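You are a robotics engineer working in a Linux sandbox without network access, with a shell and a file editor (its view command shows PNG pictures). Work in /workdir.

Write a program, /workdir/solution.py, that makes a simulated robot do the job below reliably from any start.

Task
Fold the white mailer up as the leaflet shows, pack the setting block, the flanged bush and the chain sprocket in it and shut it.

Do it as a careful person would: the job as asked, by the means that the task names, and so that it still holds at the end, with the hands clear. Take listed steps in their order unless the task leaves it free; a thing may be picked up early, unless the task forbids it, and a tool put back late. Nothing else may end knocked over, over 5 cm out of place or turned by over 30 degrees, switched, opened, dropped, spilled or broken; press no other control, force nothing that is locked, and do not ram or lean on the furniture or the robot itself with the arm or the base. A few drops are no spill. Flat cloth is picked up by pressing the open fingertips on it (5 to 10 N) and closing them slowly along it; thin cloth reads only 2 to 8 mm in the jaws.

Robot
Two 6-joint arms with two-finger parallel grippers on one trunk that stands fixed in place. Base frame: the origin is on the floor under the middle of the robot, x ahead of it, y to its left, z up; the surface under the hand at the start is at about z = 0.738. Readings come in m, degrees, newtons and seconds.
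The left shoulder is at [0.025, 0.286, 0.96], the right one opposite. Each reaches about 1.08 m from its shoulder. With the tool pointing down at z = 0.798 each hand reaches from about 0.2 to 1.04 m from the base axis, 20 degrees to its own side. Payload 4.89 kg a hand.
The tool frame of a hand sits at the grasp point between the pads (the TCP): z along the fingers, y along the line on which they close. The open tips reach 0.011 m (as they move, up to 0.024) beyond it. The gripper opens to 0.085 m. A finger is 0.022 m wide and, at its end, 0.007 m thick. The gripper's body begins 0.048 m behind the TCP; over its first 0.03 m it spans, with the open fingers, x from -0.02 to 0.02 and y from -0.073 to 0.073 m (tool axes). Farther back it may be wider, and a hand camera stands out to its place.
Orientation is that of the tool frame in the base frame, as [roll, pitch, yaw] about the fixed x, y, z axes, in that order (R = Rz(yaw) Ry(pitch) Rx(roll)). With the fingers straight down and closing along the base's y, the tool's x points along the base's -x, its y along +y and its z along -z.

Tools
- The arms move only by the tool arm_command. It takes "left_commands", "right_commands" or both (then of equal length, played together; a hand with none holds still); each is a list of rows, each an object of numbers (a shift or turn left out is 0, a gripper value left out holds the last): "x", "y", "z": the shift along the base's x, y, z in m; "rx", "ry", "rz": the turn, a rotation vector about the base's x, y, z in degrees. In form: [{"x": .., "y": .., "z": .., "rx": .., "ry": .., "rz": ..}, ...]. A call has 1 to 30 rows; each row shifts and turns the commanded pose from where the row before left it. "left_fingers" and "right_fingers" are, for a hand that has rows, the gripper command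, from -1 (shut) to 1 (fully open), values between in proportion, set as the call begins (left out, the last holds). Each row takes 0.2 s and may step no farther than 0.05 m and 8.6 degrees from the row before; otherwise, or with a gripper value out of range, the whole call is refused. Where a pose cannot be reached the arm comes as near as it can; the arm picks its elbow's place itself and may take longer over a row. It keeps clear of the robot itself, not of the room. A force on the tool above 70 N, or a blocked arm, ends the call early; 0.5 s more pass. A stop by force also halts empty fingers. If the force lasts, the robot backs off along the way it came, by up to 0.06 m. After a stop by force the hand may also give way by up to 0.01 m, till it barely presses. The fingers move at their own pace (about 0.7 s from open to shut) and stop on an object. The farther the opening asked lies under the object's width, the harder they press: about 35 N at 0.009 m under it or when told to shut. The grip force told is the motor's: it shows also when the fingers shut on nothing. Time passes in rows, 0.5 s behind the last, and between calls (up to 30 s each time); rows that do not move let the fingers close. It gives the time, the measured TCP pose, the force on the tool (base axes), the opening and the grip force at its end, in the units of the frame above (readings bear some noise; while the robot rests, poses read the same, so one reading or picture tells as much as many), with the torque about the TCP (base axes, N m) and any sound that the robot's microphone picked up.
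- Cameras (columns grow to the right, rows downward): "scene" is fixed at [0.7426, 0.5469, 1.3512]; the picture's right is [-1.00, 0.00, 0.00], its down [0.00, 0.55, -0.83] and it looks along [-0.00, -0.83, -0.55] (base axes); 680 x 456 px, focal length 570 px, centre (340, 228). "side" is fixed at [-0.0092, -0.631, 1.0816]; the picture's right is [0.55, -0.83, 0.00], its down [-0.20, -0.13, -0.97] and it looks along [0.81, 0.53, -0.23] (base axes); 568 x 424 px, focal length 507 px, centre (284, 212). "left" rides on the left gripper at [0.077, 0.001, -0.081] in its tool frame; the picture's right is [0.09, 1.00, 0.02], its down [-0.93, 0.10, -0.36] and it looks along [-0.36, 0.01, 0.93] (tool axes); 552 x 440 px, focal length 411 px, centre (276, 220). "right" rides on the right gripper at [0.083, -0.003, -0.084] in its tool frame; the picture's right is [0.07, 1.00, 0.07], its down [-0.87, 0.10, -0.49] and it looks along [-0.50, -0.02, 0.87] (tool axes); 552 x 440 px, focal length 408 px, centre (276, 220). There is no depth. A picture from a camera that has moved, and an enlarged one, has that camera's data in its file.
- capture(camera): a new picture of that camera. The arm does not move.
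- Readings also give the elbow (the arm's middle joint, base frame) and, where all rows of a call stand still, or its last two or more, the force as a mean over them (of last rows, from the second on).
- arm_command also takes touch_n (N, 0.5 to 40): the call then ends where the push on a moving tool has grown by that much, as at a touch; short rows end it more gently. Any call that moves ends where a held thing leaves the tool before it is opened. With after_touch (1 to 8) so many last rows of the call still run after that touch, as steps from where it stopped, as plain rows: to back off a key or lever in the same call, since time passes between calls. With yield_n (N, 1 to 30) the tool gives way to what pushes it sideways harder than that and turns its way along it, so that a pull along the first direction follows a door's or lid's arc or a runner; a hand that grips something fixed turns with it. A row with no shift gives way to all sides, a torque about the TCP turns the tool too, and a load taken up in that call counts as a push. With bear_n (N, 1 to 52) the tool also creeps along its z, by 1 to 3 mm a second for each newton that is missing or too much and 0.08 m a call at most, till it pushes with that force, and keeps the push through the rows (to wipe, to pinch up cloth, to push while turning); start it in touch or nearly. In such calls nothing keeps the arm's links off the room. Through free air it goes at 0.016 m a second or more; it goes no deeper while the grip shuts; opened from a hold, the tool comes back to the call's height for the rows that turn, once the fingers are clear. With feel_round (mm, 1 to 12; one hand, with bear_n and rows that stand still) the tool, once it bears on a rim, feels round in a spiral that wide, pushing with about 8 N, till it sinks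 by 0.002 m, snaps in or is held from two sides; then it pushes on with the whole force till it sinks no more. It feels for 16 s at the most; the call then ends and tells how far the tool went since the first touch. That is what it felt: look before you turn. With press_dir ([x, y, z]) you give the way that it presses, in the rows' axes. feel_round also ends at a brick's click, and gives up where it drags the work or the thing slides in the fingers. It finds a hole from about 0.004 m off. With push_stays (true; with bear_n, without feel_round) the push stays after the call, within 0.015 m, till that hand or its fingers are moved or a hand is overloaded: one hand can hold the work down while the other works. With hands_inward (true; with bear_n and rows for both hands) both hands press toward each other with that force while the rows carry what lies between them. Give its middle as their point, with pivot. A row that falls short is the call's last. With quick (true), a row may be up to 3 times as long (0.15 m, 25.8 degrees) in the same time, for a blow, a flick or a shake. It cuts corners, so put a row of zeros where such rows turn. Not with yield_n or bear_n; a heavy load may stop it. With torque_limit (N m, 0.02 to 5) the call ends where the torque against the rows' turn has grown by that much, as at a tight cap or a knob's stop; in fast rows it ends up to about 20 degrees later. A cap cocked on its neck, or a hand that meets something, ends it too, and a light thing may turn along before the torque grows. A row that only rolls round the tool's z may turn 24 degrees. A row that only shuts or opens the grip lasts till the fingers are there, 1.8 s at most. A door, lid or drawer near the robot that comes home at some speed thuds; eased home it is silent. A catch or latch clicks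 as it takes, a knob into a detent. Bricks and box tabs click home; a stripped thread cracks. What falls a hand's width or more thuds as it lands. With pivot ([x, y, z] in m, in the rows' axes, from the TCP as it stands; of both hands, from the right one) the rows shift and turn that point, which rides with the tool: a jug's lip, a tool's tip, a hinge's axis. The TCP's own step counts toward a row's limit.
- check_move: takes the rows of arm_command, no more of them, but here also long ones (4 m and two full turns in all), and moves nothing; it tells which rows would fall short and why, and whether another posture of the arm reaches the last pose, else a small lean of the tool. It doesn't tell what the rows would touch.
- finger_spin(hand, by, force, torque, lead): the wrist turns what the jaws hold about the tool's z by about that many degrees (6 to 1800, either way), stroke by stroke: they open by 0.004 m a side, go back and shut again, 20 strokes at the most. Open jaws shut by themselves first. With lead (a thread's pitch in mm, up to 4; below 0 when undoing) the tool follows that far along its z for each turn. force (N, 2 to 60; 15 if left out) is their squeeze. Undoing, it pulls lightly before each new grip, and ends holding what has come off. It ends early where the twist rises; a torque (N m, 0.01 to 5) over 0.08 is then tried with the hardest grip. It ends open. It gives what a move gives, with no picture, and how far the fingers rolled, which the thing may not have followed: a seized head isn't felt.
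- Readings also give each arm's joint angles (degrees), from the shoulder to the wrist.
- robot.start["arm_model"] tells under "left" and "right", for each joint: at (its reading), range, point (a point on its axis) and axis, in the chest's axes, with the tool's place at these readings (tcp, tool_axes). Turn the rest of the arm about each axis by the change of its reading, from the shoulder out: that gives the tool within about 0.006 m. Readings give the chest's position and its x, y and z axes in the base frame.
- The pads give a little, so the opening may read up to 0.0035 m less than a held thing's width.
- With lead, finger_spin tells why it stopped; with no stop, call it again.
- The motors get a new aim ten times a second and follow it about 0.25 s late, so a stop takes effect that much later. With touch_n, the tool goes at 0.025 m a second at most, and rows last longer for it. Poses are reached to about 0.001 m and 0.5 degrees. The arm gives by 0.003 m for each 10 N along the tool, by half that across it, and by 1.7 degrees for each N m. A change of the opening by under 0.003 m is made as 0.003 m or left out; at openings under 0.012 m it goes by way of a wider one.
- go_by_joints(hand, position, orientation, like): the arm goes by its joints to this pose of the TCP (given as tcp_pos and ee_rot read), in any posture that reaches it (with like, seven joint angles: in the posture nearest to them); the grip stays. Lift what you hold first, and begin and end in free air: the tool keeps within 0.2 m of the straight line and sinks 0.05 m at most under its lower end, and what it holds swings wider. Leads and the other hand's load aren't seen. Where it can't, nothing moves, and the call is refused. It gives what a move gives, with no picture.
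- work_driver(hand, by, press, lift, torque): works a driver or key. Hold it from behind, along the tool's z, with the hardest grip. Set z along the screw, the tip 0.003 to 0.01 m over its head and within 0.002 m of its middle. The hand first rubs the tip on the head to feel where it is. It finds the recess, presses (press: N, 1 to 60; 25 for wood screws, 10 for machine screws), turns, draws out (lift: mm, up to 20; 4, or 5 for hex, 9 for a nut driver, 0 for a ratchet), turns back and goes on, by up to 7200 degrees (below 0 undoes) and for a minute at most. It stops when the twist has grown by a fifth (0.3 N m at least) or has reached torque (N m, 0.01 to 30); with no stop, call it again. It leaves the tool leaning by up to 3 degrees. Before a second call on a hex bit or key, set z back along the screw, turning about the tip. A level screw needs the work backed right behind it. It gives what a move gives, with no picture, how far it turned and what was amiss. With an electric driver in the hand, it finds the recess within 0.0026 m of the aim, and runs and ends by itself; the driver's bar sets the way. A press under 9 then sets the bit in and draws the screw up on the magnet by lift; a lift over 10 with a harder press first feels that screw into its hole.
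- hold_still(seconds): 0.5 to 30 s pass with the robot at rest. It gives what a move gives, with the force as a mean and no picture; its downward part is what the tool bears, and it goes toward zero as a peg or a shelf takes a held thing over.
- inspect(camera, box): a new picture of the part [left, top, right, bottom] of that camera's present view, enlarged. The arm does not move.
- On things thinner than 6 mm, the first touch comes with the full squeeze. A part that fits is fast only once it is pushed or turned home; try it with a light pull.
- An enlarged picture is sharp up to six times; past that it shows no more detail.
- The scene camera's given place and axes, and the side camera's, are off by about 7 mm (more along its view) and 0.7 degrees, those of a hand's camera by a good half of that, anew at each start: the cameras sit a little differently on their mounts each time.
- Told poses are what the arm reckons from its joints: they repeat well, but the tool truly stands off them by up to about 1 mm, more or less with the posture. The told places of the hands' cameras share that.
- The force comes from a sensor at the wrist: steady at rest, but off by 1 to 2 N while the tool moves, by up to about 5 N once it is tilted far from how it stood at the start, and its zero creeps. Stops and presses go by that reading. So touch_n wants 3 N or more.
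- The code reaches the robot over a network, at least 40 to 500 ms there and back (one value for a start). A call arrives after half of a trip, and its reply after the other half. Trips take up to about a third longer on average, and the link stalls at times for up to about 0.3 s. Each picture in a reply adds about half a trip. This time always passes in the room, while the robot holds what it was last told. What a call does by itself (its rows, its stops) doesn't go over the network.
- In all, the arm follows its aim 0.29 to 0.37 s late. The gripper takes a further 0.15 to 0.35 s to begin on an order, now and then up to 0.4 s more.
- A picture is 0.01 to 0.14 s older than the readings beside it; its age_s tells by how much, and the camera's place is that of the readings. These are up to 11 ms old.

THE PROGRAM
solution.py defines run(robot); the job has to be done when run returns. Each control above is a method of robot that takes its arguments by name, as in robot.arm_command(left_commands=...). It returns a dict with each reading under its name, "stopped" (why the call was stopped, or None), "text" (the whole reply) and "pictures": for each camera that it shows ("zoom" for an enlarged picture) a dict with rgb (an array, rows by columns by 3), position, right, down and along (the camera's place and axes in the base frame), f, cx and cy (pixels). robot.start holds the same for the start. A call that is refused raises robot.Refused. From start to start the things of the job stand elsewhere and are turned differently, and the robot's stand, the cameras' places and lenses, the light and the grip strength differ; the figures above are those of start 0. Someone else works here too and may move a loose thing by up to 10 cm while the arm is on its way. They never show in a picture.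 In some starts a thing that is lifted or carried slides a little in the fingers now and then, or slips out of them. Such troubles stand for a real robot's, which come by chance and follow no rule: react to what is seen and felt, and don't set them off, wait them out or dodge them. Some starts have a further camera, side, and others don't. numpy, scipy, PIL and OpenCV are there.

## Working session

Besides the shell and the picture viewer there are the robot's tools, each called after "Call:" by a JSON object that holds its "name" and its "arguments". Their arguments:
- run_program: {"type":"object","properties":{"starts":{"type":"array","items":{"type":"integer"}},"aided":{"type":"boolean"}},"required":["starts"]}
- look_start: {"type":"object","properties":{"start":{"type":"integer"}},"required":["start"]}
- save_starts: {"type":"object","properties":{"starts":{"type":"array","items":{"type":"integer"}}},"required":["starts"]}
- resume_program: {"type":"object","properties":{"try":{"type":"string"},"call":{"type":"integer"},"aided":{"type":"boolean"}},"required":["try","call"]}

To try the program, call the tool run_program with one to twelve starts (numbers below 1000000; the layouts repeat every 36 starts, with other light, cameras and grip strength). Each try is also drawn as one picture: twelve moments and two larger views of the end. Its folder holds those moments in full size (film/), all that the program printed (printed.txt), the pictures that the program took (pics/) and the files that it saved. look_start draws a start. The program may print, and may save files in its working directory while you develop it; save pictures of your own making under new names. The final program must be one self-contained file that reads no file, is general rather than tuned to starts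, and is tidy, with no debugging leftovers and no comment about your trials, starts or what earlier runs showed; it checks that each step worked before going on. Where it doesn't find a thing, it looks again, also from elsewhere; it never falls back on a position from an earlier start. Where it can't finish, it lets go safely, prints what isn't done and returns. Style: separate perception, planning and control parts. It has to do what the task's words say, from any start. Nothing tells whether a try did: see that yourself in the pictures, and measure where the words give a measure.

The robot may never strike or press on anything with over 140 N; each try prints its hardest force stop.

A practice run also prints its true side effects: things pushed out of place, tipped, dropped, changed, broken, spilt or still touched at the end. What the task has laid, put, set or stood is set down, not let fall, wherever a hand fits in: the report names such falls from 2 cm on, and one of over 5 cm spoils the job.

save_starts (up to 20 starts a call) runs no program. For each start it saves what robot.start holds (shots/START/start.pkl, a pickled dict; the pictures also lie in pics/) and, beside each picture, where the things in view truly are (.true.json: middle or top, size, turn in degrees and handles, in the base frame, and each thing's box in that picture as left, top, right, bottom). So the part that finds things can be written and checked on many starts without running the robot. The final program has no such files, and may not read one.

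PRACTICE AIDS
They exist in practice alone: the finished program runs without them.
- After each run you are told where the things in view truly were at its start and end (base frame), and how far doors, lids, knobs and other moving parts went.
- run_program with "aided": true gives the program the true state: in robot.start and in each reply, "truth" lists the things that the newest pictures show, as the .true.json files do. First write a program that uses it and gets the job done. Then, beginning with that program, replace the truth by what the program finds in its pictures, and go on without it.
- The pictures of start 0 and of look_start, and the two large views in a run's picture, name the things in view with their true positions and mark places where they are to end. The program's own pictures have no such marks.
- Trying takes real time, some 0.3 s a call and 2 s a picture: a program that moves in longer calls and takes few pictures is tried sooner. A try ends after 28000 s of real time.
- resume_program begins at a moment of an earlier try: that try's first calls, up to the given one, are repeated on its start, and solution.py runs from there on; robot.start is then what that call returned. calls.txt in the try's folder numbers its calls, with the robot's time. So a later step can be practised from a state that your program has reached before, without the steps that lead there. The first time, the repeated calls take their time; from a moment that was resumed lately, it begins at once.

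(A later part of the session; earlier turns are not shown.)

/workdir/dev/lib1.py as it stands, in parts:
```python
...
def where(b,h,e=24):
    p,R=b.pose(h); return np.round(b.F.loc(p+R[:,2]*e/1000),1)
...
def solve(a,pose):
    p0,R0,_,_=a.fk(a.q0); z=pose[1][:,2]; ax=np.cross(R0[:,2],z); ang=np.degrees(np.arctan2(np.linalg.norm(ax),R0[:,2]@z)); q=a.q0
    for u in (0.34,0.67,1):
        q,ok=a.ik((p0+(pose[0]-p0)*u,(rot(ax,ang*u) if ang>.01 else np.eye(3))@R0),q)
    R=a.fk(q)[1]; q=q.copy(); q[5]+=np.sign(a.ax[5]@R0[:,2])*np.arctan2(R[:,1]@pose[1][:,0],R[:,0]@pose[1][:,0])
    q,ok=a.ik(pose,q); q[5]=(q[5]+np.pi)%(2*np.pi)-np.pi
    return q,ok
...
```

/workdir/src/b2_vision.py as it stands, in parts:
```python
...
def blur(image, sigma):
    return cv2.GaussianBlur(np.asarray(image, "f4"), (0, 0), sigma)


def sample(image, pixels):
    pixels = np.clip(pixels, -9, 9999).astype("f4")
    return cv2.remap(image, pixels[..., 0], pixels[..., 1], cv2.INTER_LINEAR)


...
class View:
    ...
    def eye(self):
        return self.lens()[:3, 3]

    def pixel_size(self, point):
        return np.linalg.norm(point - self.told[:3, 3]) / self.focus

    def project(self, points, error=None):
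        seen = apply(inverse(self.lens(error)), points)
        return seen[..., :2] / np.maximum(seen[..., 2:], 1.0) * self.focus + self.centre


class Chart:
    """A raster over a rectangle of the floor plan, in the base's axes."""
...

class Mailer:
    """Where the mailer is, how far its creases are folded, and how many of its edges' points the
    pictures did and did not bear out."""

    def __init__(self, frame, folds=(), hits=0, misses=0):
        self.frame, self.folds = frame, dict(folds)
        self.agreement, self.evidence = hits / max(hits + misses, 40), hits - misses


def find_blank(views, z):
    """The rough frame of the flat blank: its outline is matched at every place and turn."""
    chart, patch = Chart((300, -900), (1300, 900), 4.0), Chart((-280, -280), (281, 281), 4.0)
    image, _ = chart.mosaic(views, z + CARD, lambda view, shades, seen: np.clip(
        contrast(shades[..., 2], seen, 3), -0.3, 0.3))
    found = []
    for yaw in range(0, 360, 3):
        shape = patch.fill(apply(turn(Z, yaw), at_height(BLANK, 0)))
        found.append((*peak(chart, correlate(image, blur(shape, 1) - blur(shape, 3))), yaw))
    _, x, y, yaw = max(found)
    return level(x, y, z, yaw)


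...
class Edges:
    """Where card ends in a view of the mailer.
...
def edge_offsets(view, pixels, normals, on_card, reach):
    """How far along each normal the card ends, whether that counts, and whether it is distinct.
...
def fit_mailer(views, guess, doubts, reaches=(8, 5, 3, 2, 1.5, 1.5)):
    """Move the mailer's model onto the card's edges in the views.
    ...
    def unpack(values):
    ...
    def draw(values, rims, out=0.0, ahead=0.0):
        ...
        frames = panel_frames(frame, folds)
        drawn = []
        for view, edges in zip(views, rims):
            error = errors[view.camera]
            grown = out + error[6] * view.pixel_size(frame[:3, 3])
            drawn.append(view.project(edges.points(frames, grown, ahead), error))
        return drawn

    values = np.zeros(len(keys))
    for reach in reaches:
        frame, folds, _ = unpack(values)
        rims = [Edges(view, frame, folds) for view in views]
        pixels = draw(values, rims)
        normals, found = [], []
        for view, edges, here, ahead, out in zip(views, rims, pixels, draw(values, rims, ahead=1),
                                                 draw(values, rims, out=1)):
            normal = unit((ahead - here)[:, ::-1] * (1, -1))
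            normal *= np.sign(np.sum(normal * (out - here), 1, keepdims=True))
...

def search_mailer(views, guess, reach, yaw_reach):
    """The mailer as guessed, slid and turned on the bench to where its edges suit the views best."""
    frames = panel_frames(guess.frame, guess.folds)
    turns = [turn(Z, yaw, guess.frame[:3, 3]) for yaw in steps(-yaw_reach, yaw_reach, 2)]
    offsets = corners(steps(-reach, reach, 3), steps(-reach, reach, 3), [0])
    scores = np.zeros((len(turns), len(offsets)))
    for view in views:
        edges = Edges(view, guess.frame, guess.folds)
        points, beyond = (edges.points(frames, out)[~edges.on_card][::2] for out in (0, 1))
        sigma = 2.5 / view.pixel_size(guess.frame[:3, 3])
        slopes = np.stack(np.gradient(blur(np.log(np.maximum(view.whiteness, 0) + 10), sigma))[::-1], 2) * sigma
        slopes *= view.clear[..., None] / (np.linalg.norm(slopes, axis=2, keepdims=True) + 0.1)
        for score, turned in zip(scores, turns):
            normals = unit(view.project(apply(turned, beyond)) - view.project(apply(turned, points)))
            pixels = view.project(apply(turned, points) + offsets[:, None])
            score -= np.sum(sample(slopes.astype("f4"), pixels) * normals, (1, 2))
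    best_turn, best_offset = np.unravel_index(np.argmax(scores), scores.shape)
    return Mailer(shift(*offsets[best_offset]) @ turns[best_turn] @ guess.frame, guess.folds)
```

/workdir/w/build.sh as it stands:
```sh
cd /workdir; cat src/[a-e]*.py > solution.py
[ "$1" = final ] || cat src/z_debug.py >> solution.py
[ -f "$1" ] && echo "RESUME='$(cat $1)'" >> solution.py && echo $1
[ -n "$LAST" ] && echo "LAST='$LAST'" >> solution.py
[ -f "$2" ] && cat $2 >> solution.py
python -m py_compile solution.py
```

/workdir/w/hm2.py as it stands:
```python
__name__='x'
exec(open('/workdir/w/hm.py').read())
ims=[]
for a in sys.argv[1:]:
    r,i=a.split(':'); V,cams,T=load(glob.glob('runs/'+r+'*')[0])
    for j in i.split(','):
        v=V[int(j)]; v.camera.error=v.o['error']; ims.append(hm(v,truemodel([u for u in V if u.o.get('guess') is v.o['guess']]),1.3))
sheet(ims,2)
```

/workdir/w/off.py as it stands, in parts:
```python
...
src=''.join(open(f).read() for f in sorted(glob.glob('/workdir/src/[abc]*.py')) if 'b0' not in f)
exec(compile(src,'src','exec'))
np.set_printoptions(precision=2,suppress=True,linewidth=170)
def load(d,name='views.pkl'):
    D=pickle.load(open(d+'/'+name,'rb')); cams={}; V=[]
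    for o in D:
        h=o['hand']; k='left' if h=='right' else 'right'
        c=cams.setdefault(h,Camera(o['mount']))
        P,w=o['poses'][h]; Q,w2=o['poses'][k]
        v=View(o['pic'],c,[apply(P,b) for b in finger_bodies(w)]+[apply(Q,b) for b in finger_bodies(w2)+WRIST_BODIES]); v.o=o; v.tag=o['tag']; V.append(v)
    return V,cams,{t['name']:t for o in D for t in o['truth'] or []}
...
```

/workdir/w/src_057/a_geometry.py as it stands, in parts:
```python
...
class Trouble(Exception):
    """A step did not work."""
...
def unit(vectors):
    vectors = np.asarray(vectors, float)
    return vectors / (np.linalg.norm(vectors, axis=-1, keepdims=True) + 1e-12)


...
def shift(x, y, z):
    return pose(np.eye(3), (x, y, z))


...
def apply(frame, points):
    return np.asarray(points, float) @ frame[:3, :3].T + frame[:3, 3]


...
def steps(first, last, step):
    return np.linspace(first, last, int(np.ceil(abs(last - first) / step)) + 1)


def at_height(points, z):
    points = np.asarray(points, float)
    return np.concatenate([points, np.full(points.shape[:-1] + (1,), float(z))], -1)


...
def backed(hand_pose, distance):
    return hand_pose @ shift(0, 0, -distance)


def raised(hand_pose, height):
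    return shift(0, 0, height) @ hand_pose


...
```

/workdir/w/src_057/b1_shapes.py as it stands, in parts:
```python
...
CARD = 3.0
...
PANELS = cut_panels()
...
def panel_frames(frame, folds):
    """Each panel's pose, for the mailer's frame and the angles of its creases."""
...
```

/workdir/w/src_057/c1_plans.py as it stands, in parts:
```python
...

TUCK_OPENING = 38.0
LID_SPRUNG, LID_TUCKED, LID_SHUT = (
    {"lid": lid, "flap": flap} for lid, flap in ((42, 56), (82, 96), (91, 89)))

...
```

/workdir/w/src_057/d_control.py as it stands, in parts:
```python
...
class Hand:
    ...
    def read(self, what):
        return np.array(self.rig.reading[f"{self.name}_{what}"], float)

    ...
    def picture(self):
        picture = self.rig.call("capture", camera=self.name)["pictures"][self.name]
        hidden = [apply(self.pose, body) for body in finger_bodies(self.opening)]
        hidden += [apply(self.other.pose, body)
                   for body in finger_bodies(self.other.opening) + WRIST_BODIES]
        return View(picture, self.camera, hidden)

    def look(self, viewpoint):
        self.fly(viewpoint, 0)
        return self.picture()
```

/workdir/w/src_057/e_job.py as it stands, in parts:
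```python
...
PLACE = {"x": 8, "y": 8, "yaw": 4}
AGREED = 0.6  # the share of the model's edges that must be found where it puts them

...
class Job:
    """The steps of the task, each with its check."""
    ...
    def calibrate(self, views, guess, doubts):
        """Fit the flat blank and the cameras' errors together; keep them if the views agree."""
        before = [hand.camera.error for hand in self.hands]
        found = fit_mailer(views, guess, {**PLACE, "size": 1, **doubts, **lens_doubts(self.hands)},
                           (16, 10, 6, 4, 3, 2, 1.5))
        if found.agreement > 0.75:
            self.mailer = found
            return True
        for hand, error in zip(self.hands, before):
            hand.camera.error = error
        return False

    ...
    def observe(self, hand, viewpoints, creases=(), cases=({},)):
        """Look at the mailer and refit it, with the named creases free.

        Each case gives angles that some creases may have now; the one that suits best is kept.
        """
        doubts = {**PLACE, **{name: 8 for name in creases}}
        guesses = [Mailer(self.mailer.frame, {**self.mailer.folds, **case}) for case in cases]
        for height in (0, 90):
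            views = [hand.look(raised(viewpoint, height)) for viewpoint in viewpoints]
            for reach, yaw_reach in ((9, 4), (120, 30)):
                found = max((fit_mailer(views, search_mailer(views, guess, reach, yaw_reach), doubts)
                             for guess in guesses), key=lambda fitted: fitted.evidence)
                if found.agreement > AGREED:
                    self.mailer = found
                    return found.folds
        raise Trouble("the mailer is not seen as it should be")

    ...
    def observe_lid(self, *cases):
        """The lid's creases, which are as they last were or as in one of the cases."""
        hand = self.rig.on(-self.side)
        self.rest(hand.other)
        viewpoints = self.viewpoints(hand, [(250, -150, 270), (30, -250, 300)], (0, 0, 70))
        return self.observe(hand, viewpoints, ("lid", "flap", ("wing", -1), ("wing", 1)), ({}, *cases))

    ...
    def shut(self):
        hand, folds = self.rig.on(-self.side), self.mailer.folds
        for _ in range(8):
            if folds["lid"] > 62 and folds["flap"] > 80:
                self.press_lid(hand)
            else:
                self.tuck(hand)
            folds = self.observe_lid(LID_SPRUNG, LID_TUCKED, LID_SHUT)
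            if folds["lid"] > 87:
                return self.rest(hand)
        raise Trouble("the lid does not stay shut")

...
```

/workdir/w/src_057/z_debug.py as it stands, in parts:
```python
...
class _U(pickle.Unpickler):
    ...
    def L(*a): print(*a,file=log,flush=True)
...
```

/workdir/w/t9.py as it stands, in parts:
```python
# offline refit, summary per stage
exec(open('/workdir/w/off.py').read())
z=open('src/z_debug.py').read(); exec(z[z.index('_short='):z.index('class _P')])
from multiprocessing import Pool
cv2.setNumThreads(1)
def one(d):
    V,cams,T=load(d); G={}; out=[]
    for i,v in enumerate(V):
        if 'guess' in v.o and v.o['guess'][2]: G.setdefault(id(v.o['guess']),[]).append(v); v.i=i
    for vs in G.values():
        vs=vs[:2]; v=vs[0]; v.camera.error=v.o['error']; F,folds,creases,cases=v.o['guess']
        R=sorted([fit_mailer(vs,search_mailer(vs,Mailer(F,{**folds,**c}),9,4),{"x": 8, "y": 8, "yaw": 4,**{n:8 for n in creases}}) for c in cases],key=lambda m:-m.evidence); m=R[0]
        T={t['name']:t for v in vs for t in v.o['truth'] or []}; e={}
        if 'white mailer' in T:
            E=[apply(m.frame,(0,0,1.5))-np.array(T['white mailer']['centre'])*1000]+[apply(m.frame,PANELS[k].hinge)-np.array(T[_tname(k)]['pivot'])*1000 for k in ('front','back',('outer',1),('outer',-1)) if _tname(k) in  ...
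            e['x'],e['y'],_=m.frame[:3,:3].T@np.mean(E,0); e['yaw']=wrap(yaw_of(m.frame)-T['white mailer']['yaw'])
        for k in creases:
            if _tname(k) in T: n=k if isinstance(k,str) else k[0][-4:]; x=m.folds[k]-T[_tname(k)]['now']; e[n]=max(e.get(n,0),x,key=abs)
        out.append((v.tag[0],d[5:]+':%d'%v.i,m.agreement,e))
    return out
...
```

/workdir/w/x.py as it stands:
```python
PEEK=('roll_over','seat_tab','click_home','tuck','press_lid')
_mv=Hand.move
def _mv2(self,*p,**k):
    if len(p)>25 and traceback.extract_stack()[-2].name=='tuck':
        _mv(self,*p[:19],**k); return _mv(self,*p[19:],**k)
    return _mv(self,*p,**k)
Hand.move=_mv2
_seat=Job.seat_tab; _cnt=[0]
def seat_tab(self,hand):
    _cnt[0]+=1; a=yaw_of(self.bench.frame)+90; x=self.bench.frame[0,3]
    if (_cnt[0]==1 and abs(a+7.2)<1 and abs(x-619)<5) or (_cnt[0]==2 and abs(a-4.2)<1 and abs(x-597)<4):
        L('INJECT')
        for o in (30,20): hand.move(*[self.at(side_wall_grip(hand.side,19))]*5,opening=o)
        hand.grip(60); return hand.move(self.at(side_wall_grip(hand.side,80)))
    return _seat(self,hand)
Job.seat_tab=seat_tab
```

View /workdir/w/a.png

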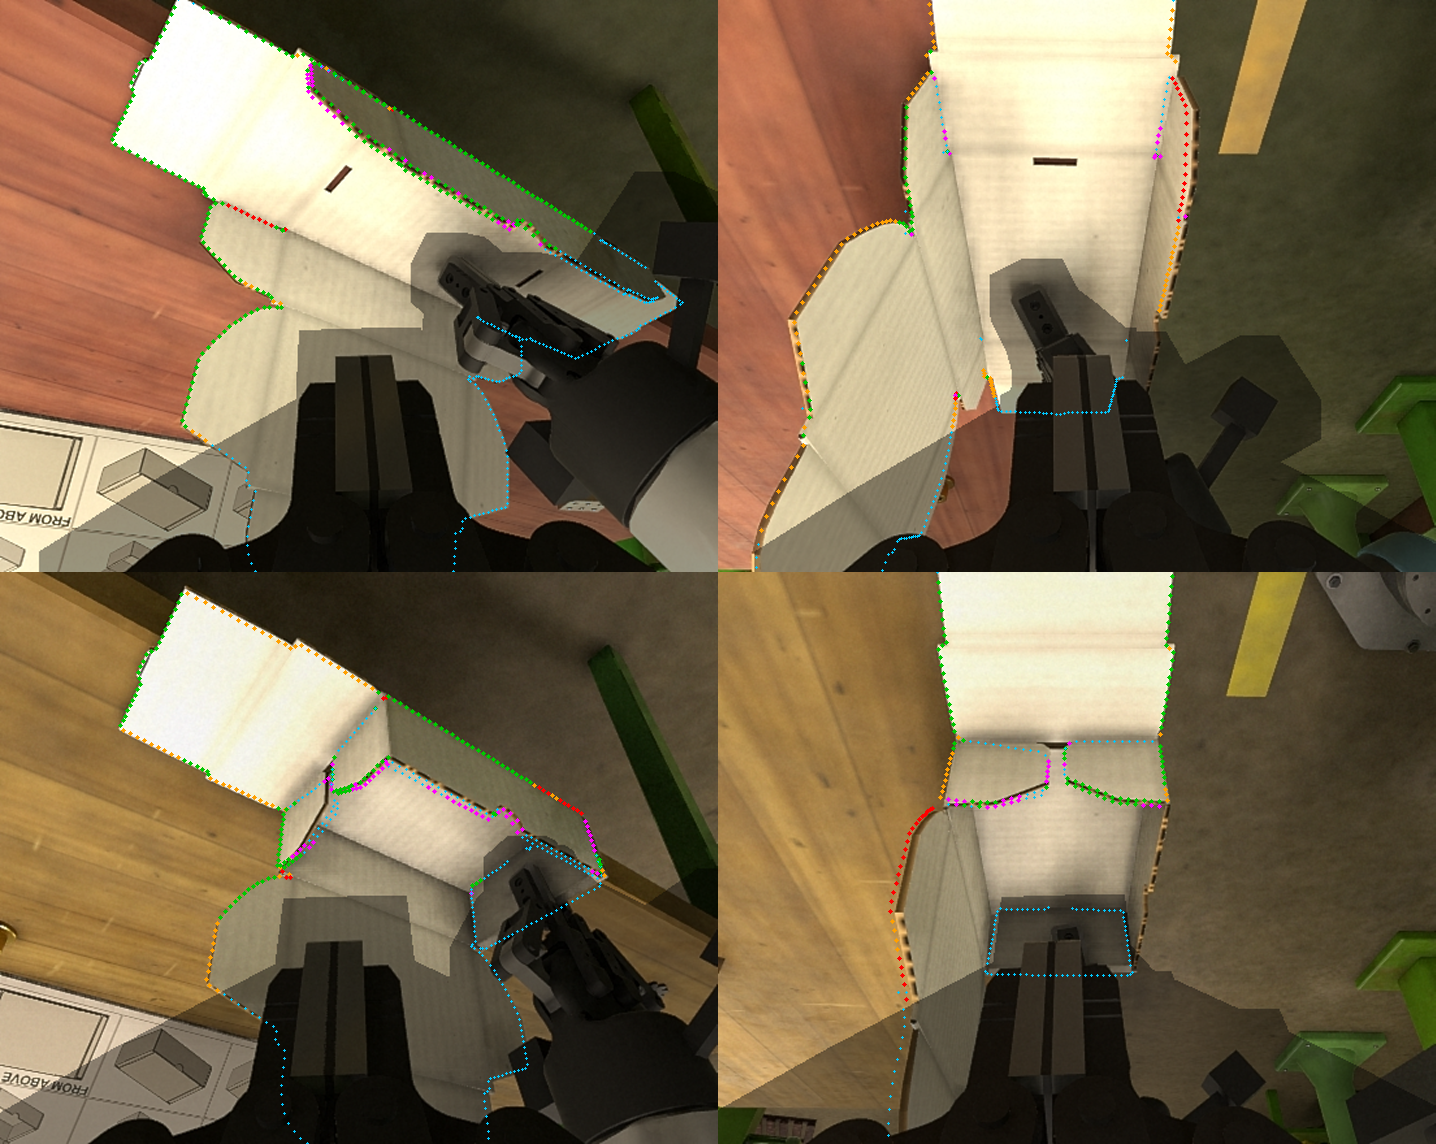

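```bash
cd /workdir && python - <<'EOF'
p='src/b2_vision.py'; s=open(p).read()
a=s.index("    values = np.zeros(len(keys))\n    for reach in reaches:"); b=s.index("def search_mailer")
s=s[:a]+'''    def measure(values, reach):
        frame, folds, _ = unpack(values)
        rims = [Edges(view, frame, folds) for view in views]
        found = []
        for view, edges, here, ahead, out in zip(views, rims, draw(values, rims),
                                                 draw(values, rims, ahead=1), draw(values, rims, out=1)):
            normals = unit((ahead - here)[:, ::-1] * (1, -1))
            normals *= np.sign(np.sum(normals * (out - here), 1, keepdims=True))
            span = max(2.0, reach / view.pixel_size(frame[:3, 3]))
            found.append([here, normals, np.full(len(here), span),
                          *edge_offsets(view, here, normals, edges.on_card, span)])
        return (rims, *map(np.concatenate, zip(*found)))

    values = np.zeros(len(keys))
    for reach in reaches:
        rims, pixels, normals, span, offsets, seen, distinct = measure(values, reach)
        jacobian = np.stack([np.sum((np.vstack(draw(values + nudge, rims)) - pixels) * normals, 1)
                             for nudge in np.eye(len(keys)) * 0.01], 1) / 0.01
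        change = np.zeros(len(keys))
        for tolerance in (1.0, 0.6, 0.4, 0.25, 0.2, 0.2):
            misfit = offsets - jacobian @ change
            weight = 0.3 * (seen & distinct) / (1 + (misfit / (tolerance * span)) ** 2) ** 1.5
            change = np.linalg.solve((jacobian.T * weight) @ jacobian + np.diag(spread ** -2),
                                     (jacobian.T * weight) @ offsets - values / spread ** 2)
        values = values + change
    *_, span, offsets, seen, distinct = measure(values, EDGE_TOLERANCE)
    frame, folds, errors = unpack(values)
    for camera, error in errors.items():
        camera.error = error
    return Mailer(frame, folds, np.where(distinct, np.abs(offsets) / span, 1)[seen])


'''+s[b:]
a=s.index("class Mailer:"); b=s.index("def find_blank")
s=s[:a]+'''EDGE_TOLERANCE = 2.5


class Mailer:
    """Where the mailer is, how far its creases are folded, and how well pictures bear that out.

    `misfits` tells, in tolerances, how far each point of its edges is from an edge in a picture.
    """

    def __init__(self, frame, folds=(), misfits=()):
        self.frame, self.folds = frame, dict(folds)
        self.agreement = np.sum(np.less(misfits, 1)) / max(len(misfits), 40)
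        self.evidence = np.sum(1 - 2 * np.minimum(misfits, 1))


'''+s[b:]
open(p,'w').write(s)
s=open('w/t9.py').read()
s=s.replace("out.append((v.tag[0],d[5:]+':%d'%v.i,m.agreement,e))","""bad=[]
        for dx,dy in ((22,0),(-45,0),(0,22),(0,-40))[:4*('BAD' in os.environ)]:
            b=fit_mailer(vs,search_mailer(vs,Mailer(m.frame@shift(dx,dy,0),m.folds),9,4),{"x": 8, "y": 8, "yaw": 4,**{n:8 for n in creases}})
            if np.linalg.norm((b.frame-m.frame)[:3,3])>3: bad.append(b.agreement)
        out.append((v.tag[0],d[5:]+':%d'%v.i,m.agreement,e,max(bad,default=0),min([m.evidence-r.evidence for r in R[1:] if max(abs(r.folds[k]-m.folds[k]) for k in PANELS)>20],default=999)))""").replace("from multi","import os\nfrom multi").replace("{w[1]}\"","{w[1]} bad {max(r[4] for r in Q):.2f} margin {min(r[5] for r in Q):.0f}\"")
open('w/t9.py','w').write(s)
EOF
export OMP_NUM_THREADS=1; BAD=1 timeout 570 python w/t9.py 056 057
```

```text
raise_walls     n33 agr 0.97 min 0.94 057_start41:44 bad 0.68 margin 183 x 0.5/-1.3 y 0.6/-1.5 yaw 0.4/-0.9 front 0.3/-0.6 back 0.3/0.6
turn_to_front   n11 agr 0.94 min 0.90 057_start38:38 bad 0.71 margin 999 x 0.5/-0.9 y 0.6/1.0 yaw 0.2/-0.6 front 0.7/-0.8 back 0.3/0.7
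fold_all_ears   n44 agr 0.95 min 0.90 056_start43:42 bad 0.67 margin 45 x 0.8/-1.9 y 0.7/2.1 yaw 0.4/-0.8 front 0.8/-2.0 back 0.3/0.9  ear 0.4/0.6
roll_sides      n47 agr 0.93 min 0.82 057_start39:48 bad 0.53 margin 55 x 1.0/-1.6 y 0.6/1.9 yaw 0.3/-0.7 front 1.0/-3.3 back 0.6/2.4
pack            n15 agr 0.95 min 0.92 056_start41:69 bad 0.64 margin 999 x 0.7/-1.7 y 0.7/1.9 yaw 0.3/-0.6 front 0.5/-0.9 back 0.6/1.2 lid 1.1/-1.9
fold_lid_edges  n20 agr 0.92 min 0.86 056_start41:86 bad 0.63 margin 3 x 0.5/-1.2 y 0.6/1.1 yaw 0.3/-0.6 lid 0.7/-1.5 flap 2.3/-4.2 wing 1.6/3.2
shut            n22 agr 0.90 min 0.81 056_start41:94 bad 0.80 margin 31 x 0.4/-1.3 y 1.0/1.8 yaw 0.3/0.7 lid 3.6/-5.9 flap 7.4/-17.6 wing 3.5/-7.1
```

```bash
cd /workdir && python w/hm2.py 057_start38:77,78,85,86
```

```text
(no output)
```

View /workdir/w/a.png

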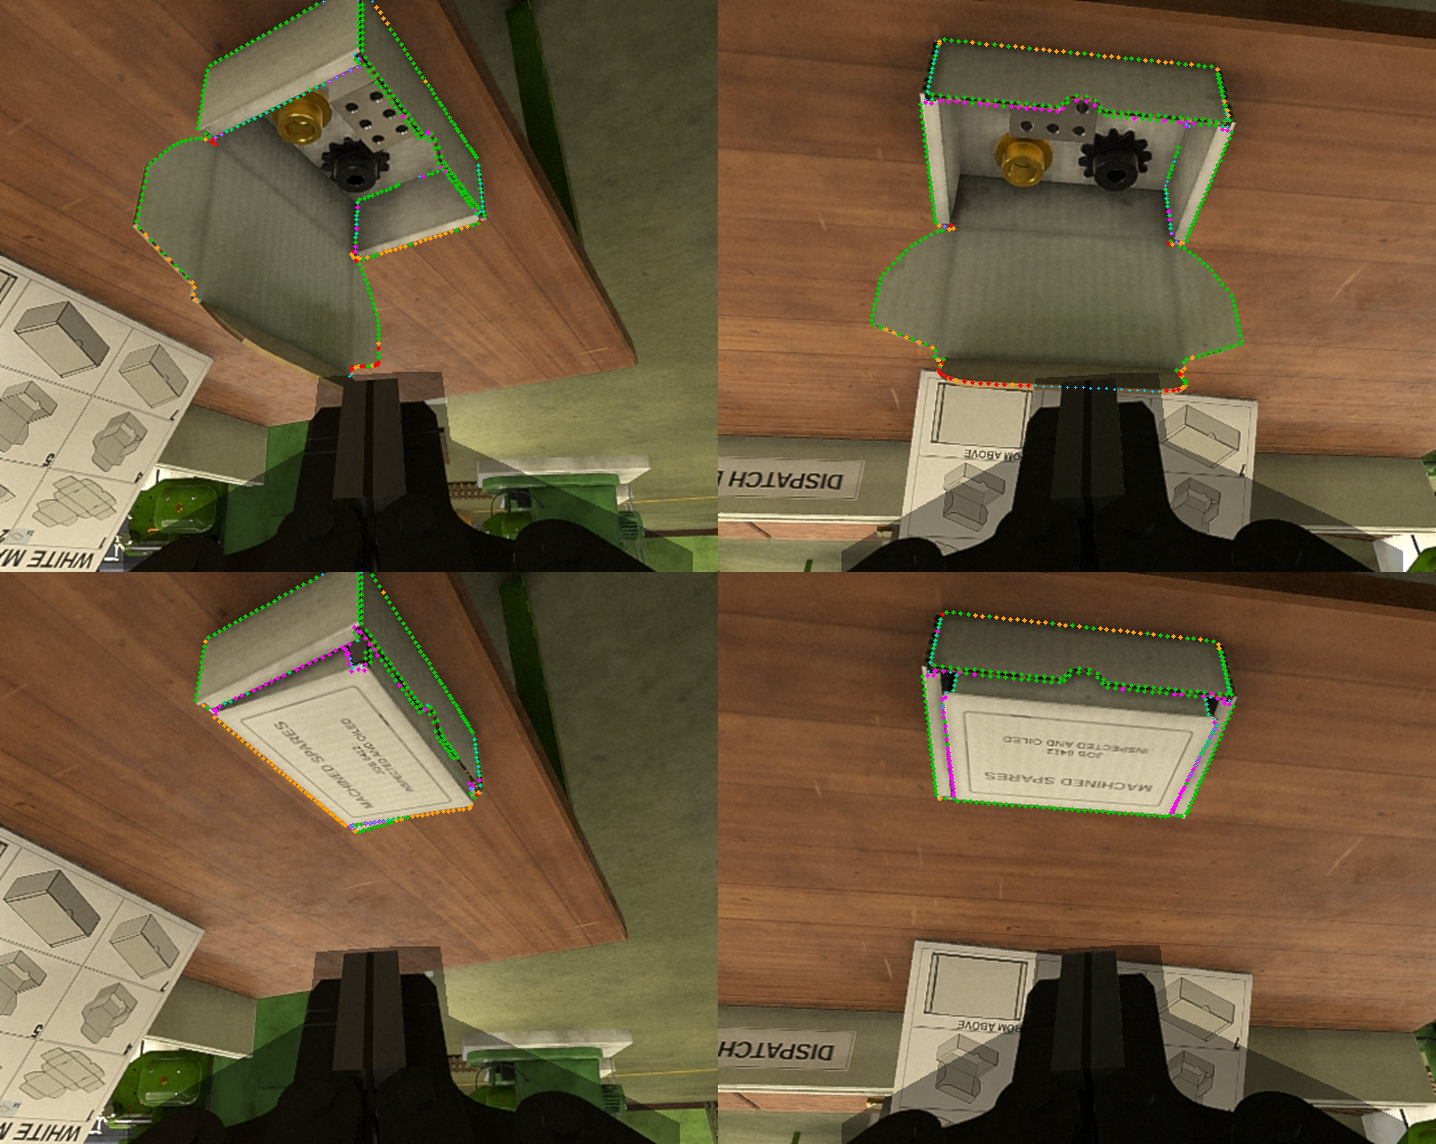

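```bash
cd /workdir && cat >> src/b2_vision.py <<'EOF'
def lowered_lid_angle(views, mailer):
    """The lid's angle at which the print on it lines up in the views."""
    face = at_height(Chart((-60, 110), (60, 190), 0.7).places, 0)

    def likeness(angle):
        points = apply(panel_frames(mailer.frame, {**mailer.folds, "lid": angle})["lid"], face)
        prints = [sample(view.shades[..., 1], view.project(points)) for view in views]
        return np.linalg.norm(sum(unit((blur(p, 1.5) - blur(p, 6)).ravel()) for p in prints))

    return max(steps(55, 100, 0.5), key=likeness)


EOF
cat > w/t10.py <<'EOF'
exec(open('/workdir/w/off.py').read().replace("exec(compile(src,","src=src.replace('return max(steps(55, 100, 0.5), key=likeness)','A=steps(55,100,.5); L=np.array([likeness(a) for a in A])**2/2-1; i=L.argmax(); return A[i],L[i],L[abs(A-A[i])>3].max()')\nexec(compile(src,"))
for pat in sys.argv[1:]:
  for d in sorted(glob.glob('runs/'+pat+'*')):
    V,cams,T=load(d); G={}
    for i,v in enumerate(V):
        if 'fit' in v.o and v.tag[0]=='shut': G.setdefault(id(v.o['guess']),[]).append(v); v.i=i
    for vs in G.values():
        vs=vs[:2]; v=vs[0]; v.camera.error=v.o['error']; T={t['name']:t for v in vs for t in v.o['truth'] or []}
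        print(d[5:],v.i,np.round(lowered_lid_angle(vs,Mailer(*v.o['fit'])),2),T['white mailer lid']['now'])
EOF
python w/t10.py 056 057
```

```text
056_start41 88 [83.5   0.07  0.05] 42.8
056_start41 90 [79.    0.09  0.06] 46.8
056_start41 92 [85.5   0.09  0.09] 47.7
056_start41 94 [85.5   0.14  0.11] 48.2
056_start41 96 [55.    0.39  0.13] 48.2
056_start41 98 [55.    0.29  0.13] 48.3
056_start41 100 [55.    0.46  0.21] 48.4
056_start41 102 [55.    0.43  0.21] 48.5
056_start43 77 [69.    0.06  0.04] 33.7
056_start43 79 [70.    0.86  0.19] 69.0
056_start43 81 [93.5   0.94  0.58] 91.5
056_start43 85 [94.    0.93  0.54] 91.5
057_start38 85 [83.    0.95  0.52] 80.0
057_start38 89 [94.    0.97  0.62] 91.5
057_start38 93 [94.5   0.97  0.63] 91.5
057_start38 97 [94.5   0.97  0.65] 91.5
057_start38 101 [94.    0.93  0.65] 91.5
057_start38 105 [94.    0.97  0.66] 91.5
057_start39 81 [83.    0.95  0.49] 80.8
057_start39 83 [93.    0.97  0.61] 91.5
057_start41 90 [84.    0.91  0.55] 80.8
057_start41 92 [94.    0.8   0.46] 91.5
```

```bash
cd /workdir && python - <<'EOF'
p='src/b2_vision.py'; s=open(p).read()
s=s.replace("0.7).places, 0)","0.7).places, CARD / 2)")
open(p,'w').write(s)
p='src/e_job.py'; s=open(p).read()
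s=s.replace("AGREED = 0.6  # the share of the model's edges that must be found where it puts them",
"SURE, AGREED = 0.86, 0.72  # shares of the model's edges that are found where it puts them")
s=s.replace("if found.agreement > 0.75:","if found.agreement > SURE:")
a=s.index("        for height in (0, 90):\n"); b=s.index("        raise Trouble(\"the mailer is not seen as it should be\")")
s=s[:a]+'''        for farther in (0, 55):
            views = [hand.look(raised(backed(viewpoint, farther), farther)) for viewpoint in viewpoints]
            fits = []
            for reach, yaw_reach, enough in ((9, 4, SURE), (120, 30, AGREED)):
                fits += [fit_mailer(views, search_mailer(views, guess, reach, yaw_reach), doubts)
                         for guess in guesses]
                found = max(fits, key=lambda fit: fit.evidence)
                if found.agreement > enough:
                    if found.folds["lid"] > LID_LOWERED:
                        found.folds["lid"] = lowered_lid_angle(views, found)
                    self.mailer = found
                    return found.folds
'''+s[b:]
s=s.replace("""        viewpoints = self.viewpoints(hand, [(250, -150, 270), (30, -250, 300)], (0, 0, 70))
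""","""        eyes = [(170, 10, 390), (250, -150, 270), (30, -250, 300)]
        viewpoints = self.viewpoints(hand, eyes, (0, 0, 65))
""")
s=s.replace('if folds["lid"] > 62 and folds["flap"] > 80:','if folds["lid"] > LID_LOWERED and folds["flap"] > 70:')
s=s.replace('if folds["lid"] > 87:','if folds["lid"] > 88 and folds["flap"] > 70:')
open(p,'w').write(s)
p='src/c1_plans.py'; s=open(p).read()
s=s.replace("TUCK_OPENING = 38.0\n","TUCK_OPENING = 38.0\nLID_LOWERED = 62  # the lid stays past this angle only with its flap in the box\n")
open(p,'w').write(s)
s=open('w/x.py').read(); open('w/x.py','w').write(s[:s.index("_seat=Job.seat_tab")])
EOF
grep -h -B1 '^CAL' runs/05[67]*/log.txt | grep -o 'agr [0-9.]*' | sort | uniq -c | head -5; python w/t8.py 2>&1 | tail -12
```

```text
      2 agr 0.92
      3 agr 0.93
      1 agr 0.96
      2 agr 0.97
      9 agr 0.98
0 580 -15 1 0
0 630 -15 1 0
0 580 15 -1 0
0 630 1 -1 0
0 580 1 -1 0
0 630 -1 1 0
```

```bash
cd /workdir && sh w/build.sh - w/x.py
```

```text
(no output)
```

Call:
{"name": "run_program", "arguments": {"starts": [37,42,44,46,47,48], "aided": true}}

```text
start 37: the program ran to its end; ended at 1203 s after 580 calls; force stops 0; side effects: none; picture: runs/058_start37/film.png
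truly, at the start (base frame, m): white mailer middle [0.786, -0.014, 0.736], turned 117.0 degrees; setting block middle [0.981, 0.16, 0.744], turned -137.0 degrees; white mailer inside top [0.782, -0.016, 0.737], turned 117.0 degrees; flanged bush middle [0.64, -0.335, 0.745], turned -166.0 degrees; chain sprocket middle [0.999, 0.094, 0.743], turned -117.0 degrees; white mailer left lid wing middle [0.691, -0.162, 0.736], turned to 0.0 degrees (shut 90.0, open 0.0); white mailer right inner wall middle [0.713, 0.132, 0.736], turned to 0.0 degrees (shut 90.0, open 0.0); white mailer tuck flap middle [0.588, -0.113, 0.736], turned to -0.0 degrees (shut 90.0, open 0.0); white mailer right wall top middle [0.725, 0.108, 0.736], turned to 0.0 degrees (shut 90.0, open 0.0); white mailer left back ear middle [0.765, -0.139, 0.736], turned to 0.0 degrees (shut 90.0, open 0.0); white mailer lid middle [0.651, -0.081, 0.736], turned to -0.0 degrees (shut 90.0, open 0.0); white mailer right outer wall middle [0.737, 0.083, 0.736], turned to -0.0 degrees (shut 90.0, open 0.0); white mailer right back ear middle [0.673, 0.044, 0.736], turned to 0.0 degrees (shut 90.0, open 0.0); white mailer left inner wall middle [0.859, -0.159, 0.736], turned to -0.0 degrees (shut 90.0, open 0.0); white mailer left wall top middle [0.847, -0.135, 0.736], turned to -0.0 degrees (shut 90.0, open 0.0); white mailer right front ear middle [0.807, 0.111, 0.736], turned to -0.0 degrees (shut 90.0, open 0.0)
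truly, at the end (base frame, m): white mailer middle [0.719, -0.011, 0.736], turned -99.0 degrees; setting block middle [0.696, -0.02, 0.746], turned -99.0 degrees; white mailer inside top [0.723, -0.012, 0.737], turned -99.0 degrees; flanged bush middle [0.737, -0.044, 0.748], turned 177.0 degrees; chain sprocket middle [0.746, 0.018, 0.746], turned -109.0 degrees
truly, parts that move: white mailer left lid wing turns from 90 (shut) to 0 (open) degrees: 0 at the start, 0 to 154 on the way, 92.2 at the end; white mailer right inner wall turns from 90 (shut) to 0 (open) degrees: 0 at the start, 0 to 108.9 on the way, 86 at the end; white mailer tuck flap turns from 90 (shut) to 0 (open) degrees: -0 at the start, -0 to 109.4 on the way, 87.9 at the end; white mailer right wall top turns from 90 (shut) to 0 (open) degrees: 0 at the start, 0 to 98.5 on the way, 93.1 at the end; white mailer left back ear turns from 90 (shut) to 0 (open) degrees: 0 at the start, -1.4 to 166.7 on the way, 89.4 at the end; white mailer lid turns from 90 (shut) to 0 (open) degrees: -0 at the start, -0.4 to 91.5 on the way, 91.5 at the end; white mailer right outer wall turns from 90 (shut) to 0 (open) degrees: -0 at the start, -2 to 90.6 on the way, 89.4 at the end; white mailer right back ear turns from 90 (shut) to 0 (open) degrees: 0 at the start, -5.9 to 166.5 on the way, 89.4 at the end
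The mailer is folded, packed and shut.

start 42: the program ran to its end; ended at 1140 s after 589 calls; force stops 0; side effects: none; picture: runs/058_start42/film.png
truly, at the start (base frame, m): white mailer middle [0.759, 0.001, 0.737], turned -95.0 degrees; setting block middle [0.861, 0.27, 0.746], turned 178.0 degrees; white mailer inside top [0.763, 0.0, 0.739], turned -95.0 degrees; flanged bush middle [0.678, -0.256, 0.745], turned 151.0 degrees; chain sprocket middle [0.748, 0.228, 0.744], turned 10.0 degrees; white mailer right inner wall middle [0.746, -0.162, 0.737], turned to 0.0 degrees (shut 90.0, open 0.0); white mailer right front ear middle [0.676, -0.095, 0.737], turned to -0.0 degrees (shut 90.0, open 0.0); white mailer right wall top middle [0.748, -0.135, 0.737], turned to -0.0 degrees (shut 90.0, open 0.0); white mailer right outer wall middle [0.75, -0.107, 0.737], turned to -0.0 degrees (shut 90.0, open 0.0); white mailer right back ear middle [0.825, -0.107, 0.737], turned to 0.0 degrees (shut 90.0, open 0.0); white mailer front wall middle [0.683, 0.007, 0.737], turned to 0.0 degrees (shut 90.0, open 0.0); white mailer left inner wall middle [0.771, 0.163, 0.737], turned to 0.0 degrees (shut 90.0, open 0.0); white mailer left front ear middle [0.692, 0.108, 0.737], turned to -0.0 degrees (shut 90.0, open 0.0); white mailer left wall top middle [0.769, 0.136, 0.737], turned to -0.0 degrees (shut 90.0, open 0.0); white mailer left outer wall middle [0.767, 0.108, 0.737], turned to -0.0 degrees (shut 90.0, open 0.0); white mailer right lid wing middle [0.903, -0.101, 0.737], turned to 0.0 degrees (shut 90.0, open 0.0)
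truly, at the end (base frame, m): white mailer middle [0.675, 0.009, 0.737], turned -84.0 degrees; setting block middle [0.653, -0.006, 0.749], turned -84.0 degrees; white mailer inside top [0.679, 0.009, 0.738], turned -84.0 degrees; flanged bush middle [0.702, -0.018, 0.748], turned 152.0 degrees; chain sprocket middle [0.694, 0.043, 0.747], turned 21.0 degrees
truly, parts that move: white mailer right inner wall turns from 90 (shut) to 0 (open) degrees: 0 at the start, 0 to 110.7 on the way, 85.1 at the end; white mailer right front ear turns from 90 (shut) to 0 (open) degrees: -0 at the start, -6 to 165.8 on the way, 89.4 at the end; white mailer right wall top turns from 90 (shut) to 0 (open) degrees: -0 at the start, -0 to 99.4 on the way, 94.1 at the end; white mailer right outer wall turns from 90 (shut) to 0 (open) degrees: -0 at the start, -0.7 to 90.5 on the way, 89.4 at the end; white mailer right back ear turns from 90 (shut) to 0 (open) degrees: 0 at the start, -1.2 to 167.5 on the way, 89.4 at the end; white mailer front wall turns from 90 (shut) to 0 (open) degrees: 0 at the start, 0 to 137.7 on the way, 89.3 at the end; white mailer left inner wall turns from 90 (shut) to 0 (open) degrees: 0 at the start, 0 to 110.2 on the way, 85.8 at the end; white mailer left front ear turns from 90 (shut) to 0 (open) degrees: -0 at the start, -2.8 to 165.8 on the way, 89.4 at the end
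The mailer is folded, packed and shut.

start 44: the program ran to its end; ended at 1110 s after 568 calls; force stops 0; side effects: none; picture: runs/058_start44/film.png
truly, at the start (base frame, m): white mailer middle [0.726, 0.14, 0.733], turned -48.0 degrees; setting block middle [0.707, 0.44, 0.741], turned -119.0 degrees; white mailer inside top [0.729, 0.143, 0.735], turned -48.0 degrees; flanged bush middle [0.905, -0.056, 0.741], turned -56.0 degrees; chain sprocket middle [0.793, 0.458, 0.742], turned 135.0 degrees; white mailer left inner wall middle [0.617, 0.261, 0.733], turned to 0.0 degrees (shut 90.0, open 0.0); white mailer left wall top middle [0.635, 0.241, 0.733], turned to -0.0 degrees (shut 90.0, open 0.0); white mailer left outer wall middle [0.654, 0.22, 0.733], turned to -0.0 degrees (shut 90.0, open 0.0); white mailer left front ear middle [0.603, 0.166, 0.733], turned to -0.0 degrees (shut 90.0, open 0.0); white mailer right front ear middle [0.74, 0.015, 0.733], turned to -0.0 degrees (shut 90.0, open 0.0); white mailer left back ear middle [0.713, 0.266, 0.733], turned to 0.0 degrees (shut 90.0, open 0.0); white mailer front wall middle [0.67, 0.089, 0.733], turned to 0.0 degrees (shut 90.0, open 0.0); white mailer left lid wing middle [0.778, 0.309, 0.733], turned to 0.0 degrees (shut 90.0, open 0.0); white mailer right outer wall middle [0.799, 0.061, 0.733], turned to -0.0 degrees (shut 90.0, open 0.0); white mailer right wall top middle [0.818, 0.04, 0.733], turned to -0.0 degrees (shut 90.0, open 0.0); white mailer right inner wall middle [0.836, 0.02, 0.733], turned to 0.0 degrees (shut 90.0, open 0.0)
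truly, at the end (base frame, m): white mailer middle [0.673, 0.014, 0.733], turned -80.0 degrees; setting block middle [0.654, -0.003, 0.744], turned -80.0 degrees; white mailer inside top [0.677, 0.015, 0.735], turned -80.0 degrees; flanged bush middle [0.702, -0.01, 0.744], turned -64.0 degrees; chain sprocket middle [0.689, 0.05, 0.744], turned 141.0 degrees
truly, parts that move: white mailer left inner wall turns from 90 (shut) to 0 (open) degrees: 0 at the start, 0 to 109.8 on the way, 85.6 at the end; white mailer left wall top turns from 90 (shut) to 0 (open) degrees: -0 at the start, -0 to 98.3 on the way, 93.5 at the end; white mailer left outer wall turns from 90 (shut) to 0 (open) degrees: -0 at the start, -2.3 to 90.6 on the way, 89.4 at the end; white mailer left front ear turns from 90 (shut) to 0 (open) degrees: -0 at the start, -2.6 to 165.9 on the way, 89.4 at the end; white mailer right front ear turns from 90 (shut) to 0 (open) degrees: -0 at the start, -5.7 to 167.4 on the way, 89.4 at the end; white mailer left back ear turns from 90 (shut) to 0 (open) degrees: 0 at the start, -5 to 164.6 on the way, 89.4 at the end; white mailer front wall turns from 90 (shut) to 0 (open) degrees: 0 at the start, -0.1 to 137.6 on the way, 89.3 at the end; white mailer left lid wing turns from 90 (shut) to 0 (open) degrees: 0 at the start, -3.1 to 151.4 on the way, 90.6 at the end
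The mailer is folded, packed and shut.

start 46: the program ran to its end; ended at 1194 s after 556 calls; force stops 0; side effects: none; picture: runs/058_start46/film.png
truly, at the start (base frame, m): white mailer middle [0.761, -0.049, 0.748], turned -49.0 degrees; setting block middle [0.884, 0.178, 0.756], turned 96.0 degrees; white mailer inside top [0.764, -0.046, 0.749], turned -49.0 degrees; flanged bush middle [0.877, -0.248, 0.757], turned -151.0 degrees; chain sprocket middle [0.748, 0.36, 0.756], turned 61.0 degrees; white mailer front wall middle [0.704, -0.099, 0.748], turned to 0.0 degrees (shut 90.0, open 0.0); white mailer right front ear middle [0.772, -0.175, 0.748], turned to -0.0 degrees (shut 90.0, open 0.0); white mailer left front ear middle [0.638, -0.021, 0.748], turned to -0.0 degrees (shut 90.0, open 0.0); white mailer left inner wall middle [0.654, 0.073, 0.748], turned to 0.0 degrees (shut 90.0, open 0.0); white mailer left wall top middle [0.671, 0.053, 0.748], turned to -0.0 degrees (shut 90.0, open 0.0); white mailer right outer wall middle [0.832, -0.13, 0.748], turned to -0.0 degrees (shut 90.0, open 0.0); white mailer left back ear middle [0.75, 0.077, 0.748], turned to 0.0 degrees (shut 90.0, open 0.0); white mailer right wall top middle [0.851, -0.151, 0.748], turned to -0.0 degrees (shut 90.0, open 0.0); white mailer left lid wing middle [0.816, 0.118, 0.748], turned to 0.0 degrees (shut 90.0, open 0.0); white mailer left outer wall middle [0.69, 0.032, 0.748], turned to -0.0 degrees (shut 90.0, open 0.0); white mailer right inner wall middle [0.869, -0.171, 0.748], turned to 0.0 degrees (shut 90.0, open 0.0)
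truly, at the end (base frame, m): white mailer middle [0.672, 0.016, 0.748], turned -78.0 degrees; setting block middle [0.651, -0.002, 0.759], turned 102.0 degrees; white mailer inside top [0.676, 0.017, 0.749], turned -78.0 degrees; flanged bush middle [0.703, -0.009, 0.759], turned -152.0 degrees; chain sprocket middle [0.684, 0.051, 0.759], turned 77.0 degrees
truly, parts that move: white mailer front wall turns from 90 (shut) to 0 (open) degrees: 0 at the start, 0 to 137.9 on the way, 89.3 at the end; white mailer right front ear turns from 90 (shut) to 0 (open) degrees: -0 at the start, -6.5 to 165.5 on the way, 89.4 at the end; white mailer left front ear turns from 90 (shut) to 0 (open) degrees: -0 at the start, -3.2 to 165.3 on the way, 89.4 at the end; white mailer left inner wall turns from 90 (shut) to 0 (open) degrees: 0 at the start, 0 to 109.5 on the way, 85.9 at the end; white mailer left wall top turns from 90 (shut) to 0 (open) degrees: -0 at the start, -0 to 97.8 on the way, 93.2 at the end; white mailer right outer wall turns from 90 (shut) to 0 (open) degrees: -0 at the start, -0.7 to 90.5 on the way, 89.4 at the end; white mailer left back ear turns from 90 (shut) to 0 (open) degrees: 0 at the start, -4.5 to 167.2 on the way, 89.4 at the end; white mailer right wall top turns from 90 (shut) to 0 (open) degrees: -0 at the start, -0 to 99.3 on the way, 94.1 at the end
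The mailer is folded, packed and shut.

start 47: the program ran to its end; ended at 1301 s after 593 calls; force stops 0; side effects: none; picture: runs/058_start47/film.png
truly, at the start (base frame, m): white mailer middle [0.74, 0.026, 0.741], turned 172.0 degrees; setting block middle [0.651, 0.231, 0.749], turned 38.0 degrees; white mailer inside top [0.74, 0.022, 0.742], turned 172.0 degrees; flanged bush middle [0.833, 0.32, 0.75], turned 167.0 degrees; chain sprocket middle [1.027, -0.237, 0.749], turned -92.0 degrees; white mailer right lid wing middle [0.631, -0.112, 0.741], turned to 0.0 degrees (shut 90.0, open 0.0); white mailer right back ear middle [0.629, -0.034, 0.741], turned to 0.0 degrees (shut 90.0, open 0.0); white mailer lid middle [0.72, -0.124, 0.741], turned to -0.0 degrees (shut 90.0, open 0.0); white mailer right inner wall middle [0.579, 0.048, 0.741], turned to -0.0 degrees (shut 90.0, open 0.0); white mailer tuck flap middle [0.71, -0.193, 0.741], turned to -0.0 degrees (shut 90.0, open 0.0); white mailer right wall top middle [0.606, 0.044, 0.741], turned to -0.0 degrees (shut 90.0, open 0.0); white mailer right outer wall middle [0.633, 0.04, 0.741], turned to -0.0 degrees (shut 90.0, open 0.0); white mailer right front ear middle [0.649, 0.113, 0.741], turned to -0.0 degrees (shut 90.0, open 0.0); white mailer back wall middle [0.73, -0.05, 0.741], turned to -0.0 degrees (shut 90.0, open 0.0); white mailer front wall middle [0.75, 0.101, 0.741], turned to 0.0 degrees (shut 90.0, open 0.0); white mailer left lid wing middle [0.808, -0.137, 0.741], turned to 0.0 degrees (shut 90.0, open 0.0)
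truly, at the end (base frame, m): white mailer middle [0.683, 0.016, 0.741], turned -81.0 degrees; setting block middle [0.663, -0.002, 0.751], turned 99.0 degrees; white mailer inside top [0.687, 0.016, 0.742], turned -81.0 degrees; flanged bush middle [0.71, -0.012, 0.753], turned -177.0 degrees; chain sprocket middle [0.701, 0.051, 0.751], turned -94.0 degrees
truly, parts that move: white mailer right lid wing turns from 90 (shut) to 0 (open) degrees: 0 at the start, 0 to 156.1 on the way, 93.5 at the end; white mailer right back ear turns from 90 (shut) to 0 (open) degrees: 0 at the start, -1.4 to 172 on the way, 89.4 at the end; white mailer lid turns from 90 (shut) to 0 (open) degrees: -0 at the start, -0.7 to 91.5 on the way, 91.5 at the end; white mailer right inner wall turns from 90 (shut) to 0 (open) degrees: -0 at the start, -0 to 110.7 on the way, 85.1 at the end; white mailer tuck flap turns from 90 (shut) to 0 (open) degrees: -0 at the start, -0 to 112.3 on the way, 87.9 at the end; white mailer right wall top turns from 90 (shut) to 0 (open) degrees: -0 at the start, -0.1 to 99.3 on the way, 94 at the end; white mailer right outer wall turns from 90 (shut) to 0 (open) degrees: -0 at the start, -0.7 to 90.5 on the way, 89.4 at the end; white mailer right front ear turns from 90 (shut) to 0 (open) degrees: -0 at the start, -6.2 to 165.2 on the way, 89.4 at the end
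The mailer is folded, packed and shut.

start 48: the program ran to its end; ended at 1230 s after 602 calls; force stops 0; side effects: none; picture: runs/058_start48/film.png
truly, at the start (base frame, m): white mailer middle [0.776, 0.251, 0.745], turned 130.0 degrees; setting block middle [0.831, 0.431, 0.753], turned 169.0 degrees; white mailer inside top [0.773, 0.248, 0.747], turned 130.0 degrees; flanged bush middle [0.87, 0.515, 0.753], turned 98.0 degrees; chain sprocket middle [0.764, -0.048, 0.753], turned 33.0 degrees; white mailer right inner wall middle [0.672, 0.376, 0.745], turned to 0.0 degrees (shut 90.0, open 0.0); white mailer right wall top middle [0.689, 0.355, 0.745], turned to 0.0 degrees (shut 90.0, open 0.0); white mailer right back ear middle [0.654, 0.281, 0.745], turned to 0.0 degrees (shut 90.0, open 0.0); white mailer right outer wall middle [0.707, 0.334, 0.745], turned to -0.0 degrees (shut 90.0, open 0.0); white mailer right lid wing middle [0.603, 0.222, 0.745], turned to 0.0 degrees (shut 90.0, open 0.0); white mailer right front ear middle [0.768, 0.377, 0.745], turned to -0.0 degrees (shut 90.0, open 0.0); white mailer tuck flap middle [0.607, 0.109, 0.745], turned to -0.0 degrees (shut 90.0, open 0.0); white mailer left lid wing middle [0.718, 0.085, 0.745], turned to 0.0 degrees (shut 90.0, open 0.0); white mailer back wall middle [0.718, 0.202, 0.745], turned to -0.0 degrees (shut 90.0, open 0.0); white mailer lid middle [0.661, 0.154, 0.745], turned to -0.0 degrees (shut 90.0, open 0.0)
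truly, at the end (base frame, m): white mailer middle [0.721, 0.014, 0.745], turned -81.0 degrees; setting block middle [0.702, -0.002, 0.756], turned 99.0 degrees; white mailer inside top [0.725, 0.014, 0.747], turned -81.0 degrees; flanged bush middle [0.749, -0.012, 0.756], turned 101.0 degrees; chain sprocket middle [0.737, 0.05, 0.756], turned 29.0 degrees
truly, parts that move: white mailer right inner wall turns from 90 (shut) to 0 (open) degrees: 0 at the start, 0 to 110.2 on the way, 85 at the end; white mailer right wall top turns from 90 (shut) to 0 (open) degrees: 0 at the start, -0.1 to 99.4 on the way, 94.1 at the end; white mailer right back ear turns from 90 (shut) to 0 (open) degrees: 0 at the start, -1.2 to 168.6 on the way, 89.4 at the end; white mailer right outer wall turns from 90 (shut) to 0 (open) degrees: -0 at the start, -0.6 to 90.4 on the way, 89.4 at the end; white mailer right lid wing turns from 90 (shut) to 0 (open) degrees: 0 at the start, -0.3 to 159.4 on the way, 95.6 at the end; white mailer right front ear turns from 90 (shut) to 0 (open) degrees: -0 at the start, -5 to 165.3 on the way, 89.4 at the end; white mailer tuck flap turns from 90 (shut) to 0 (open) degrees: -0 at the start, -0 to 112.6 on the way, 87.9 at the end; white mailer left lid wing turns from 90 (shut) to 0 (open) degrees: 0 at the start, -3.5 to 151.2 on the way, 90.5 at the end
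The mailer is folded, packed and shut.
```

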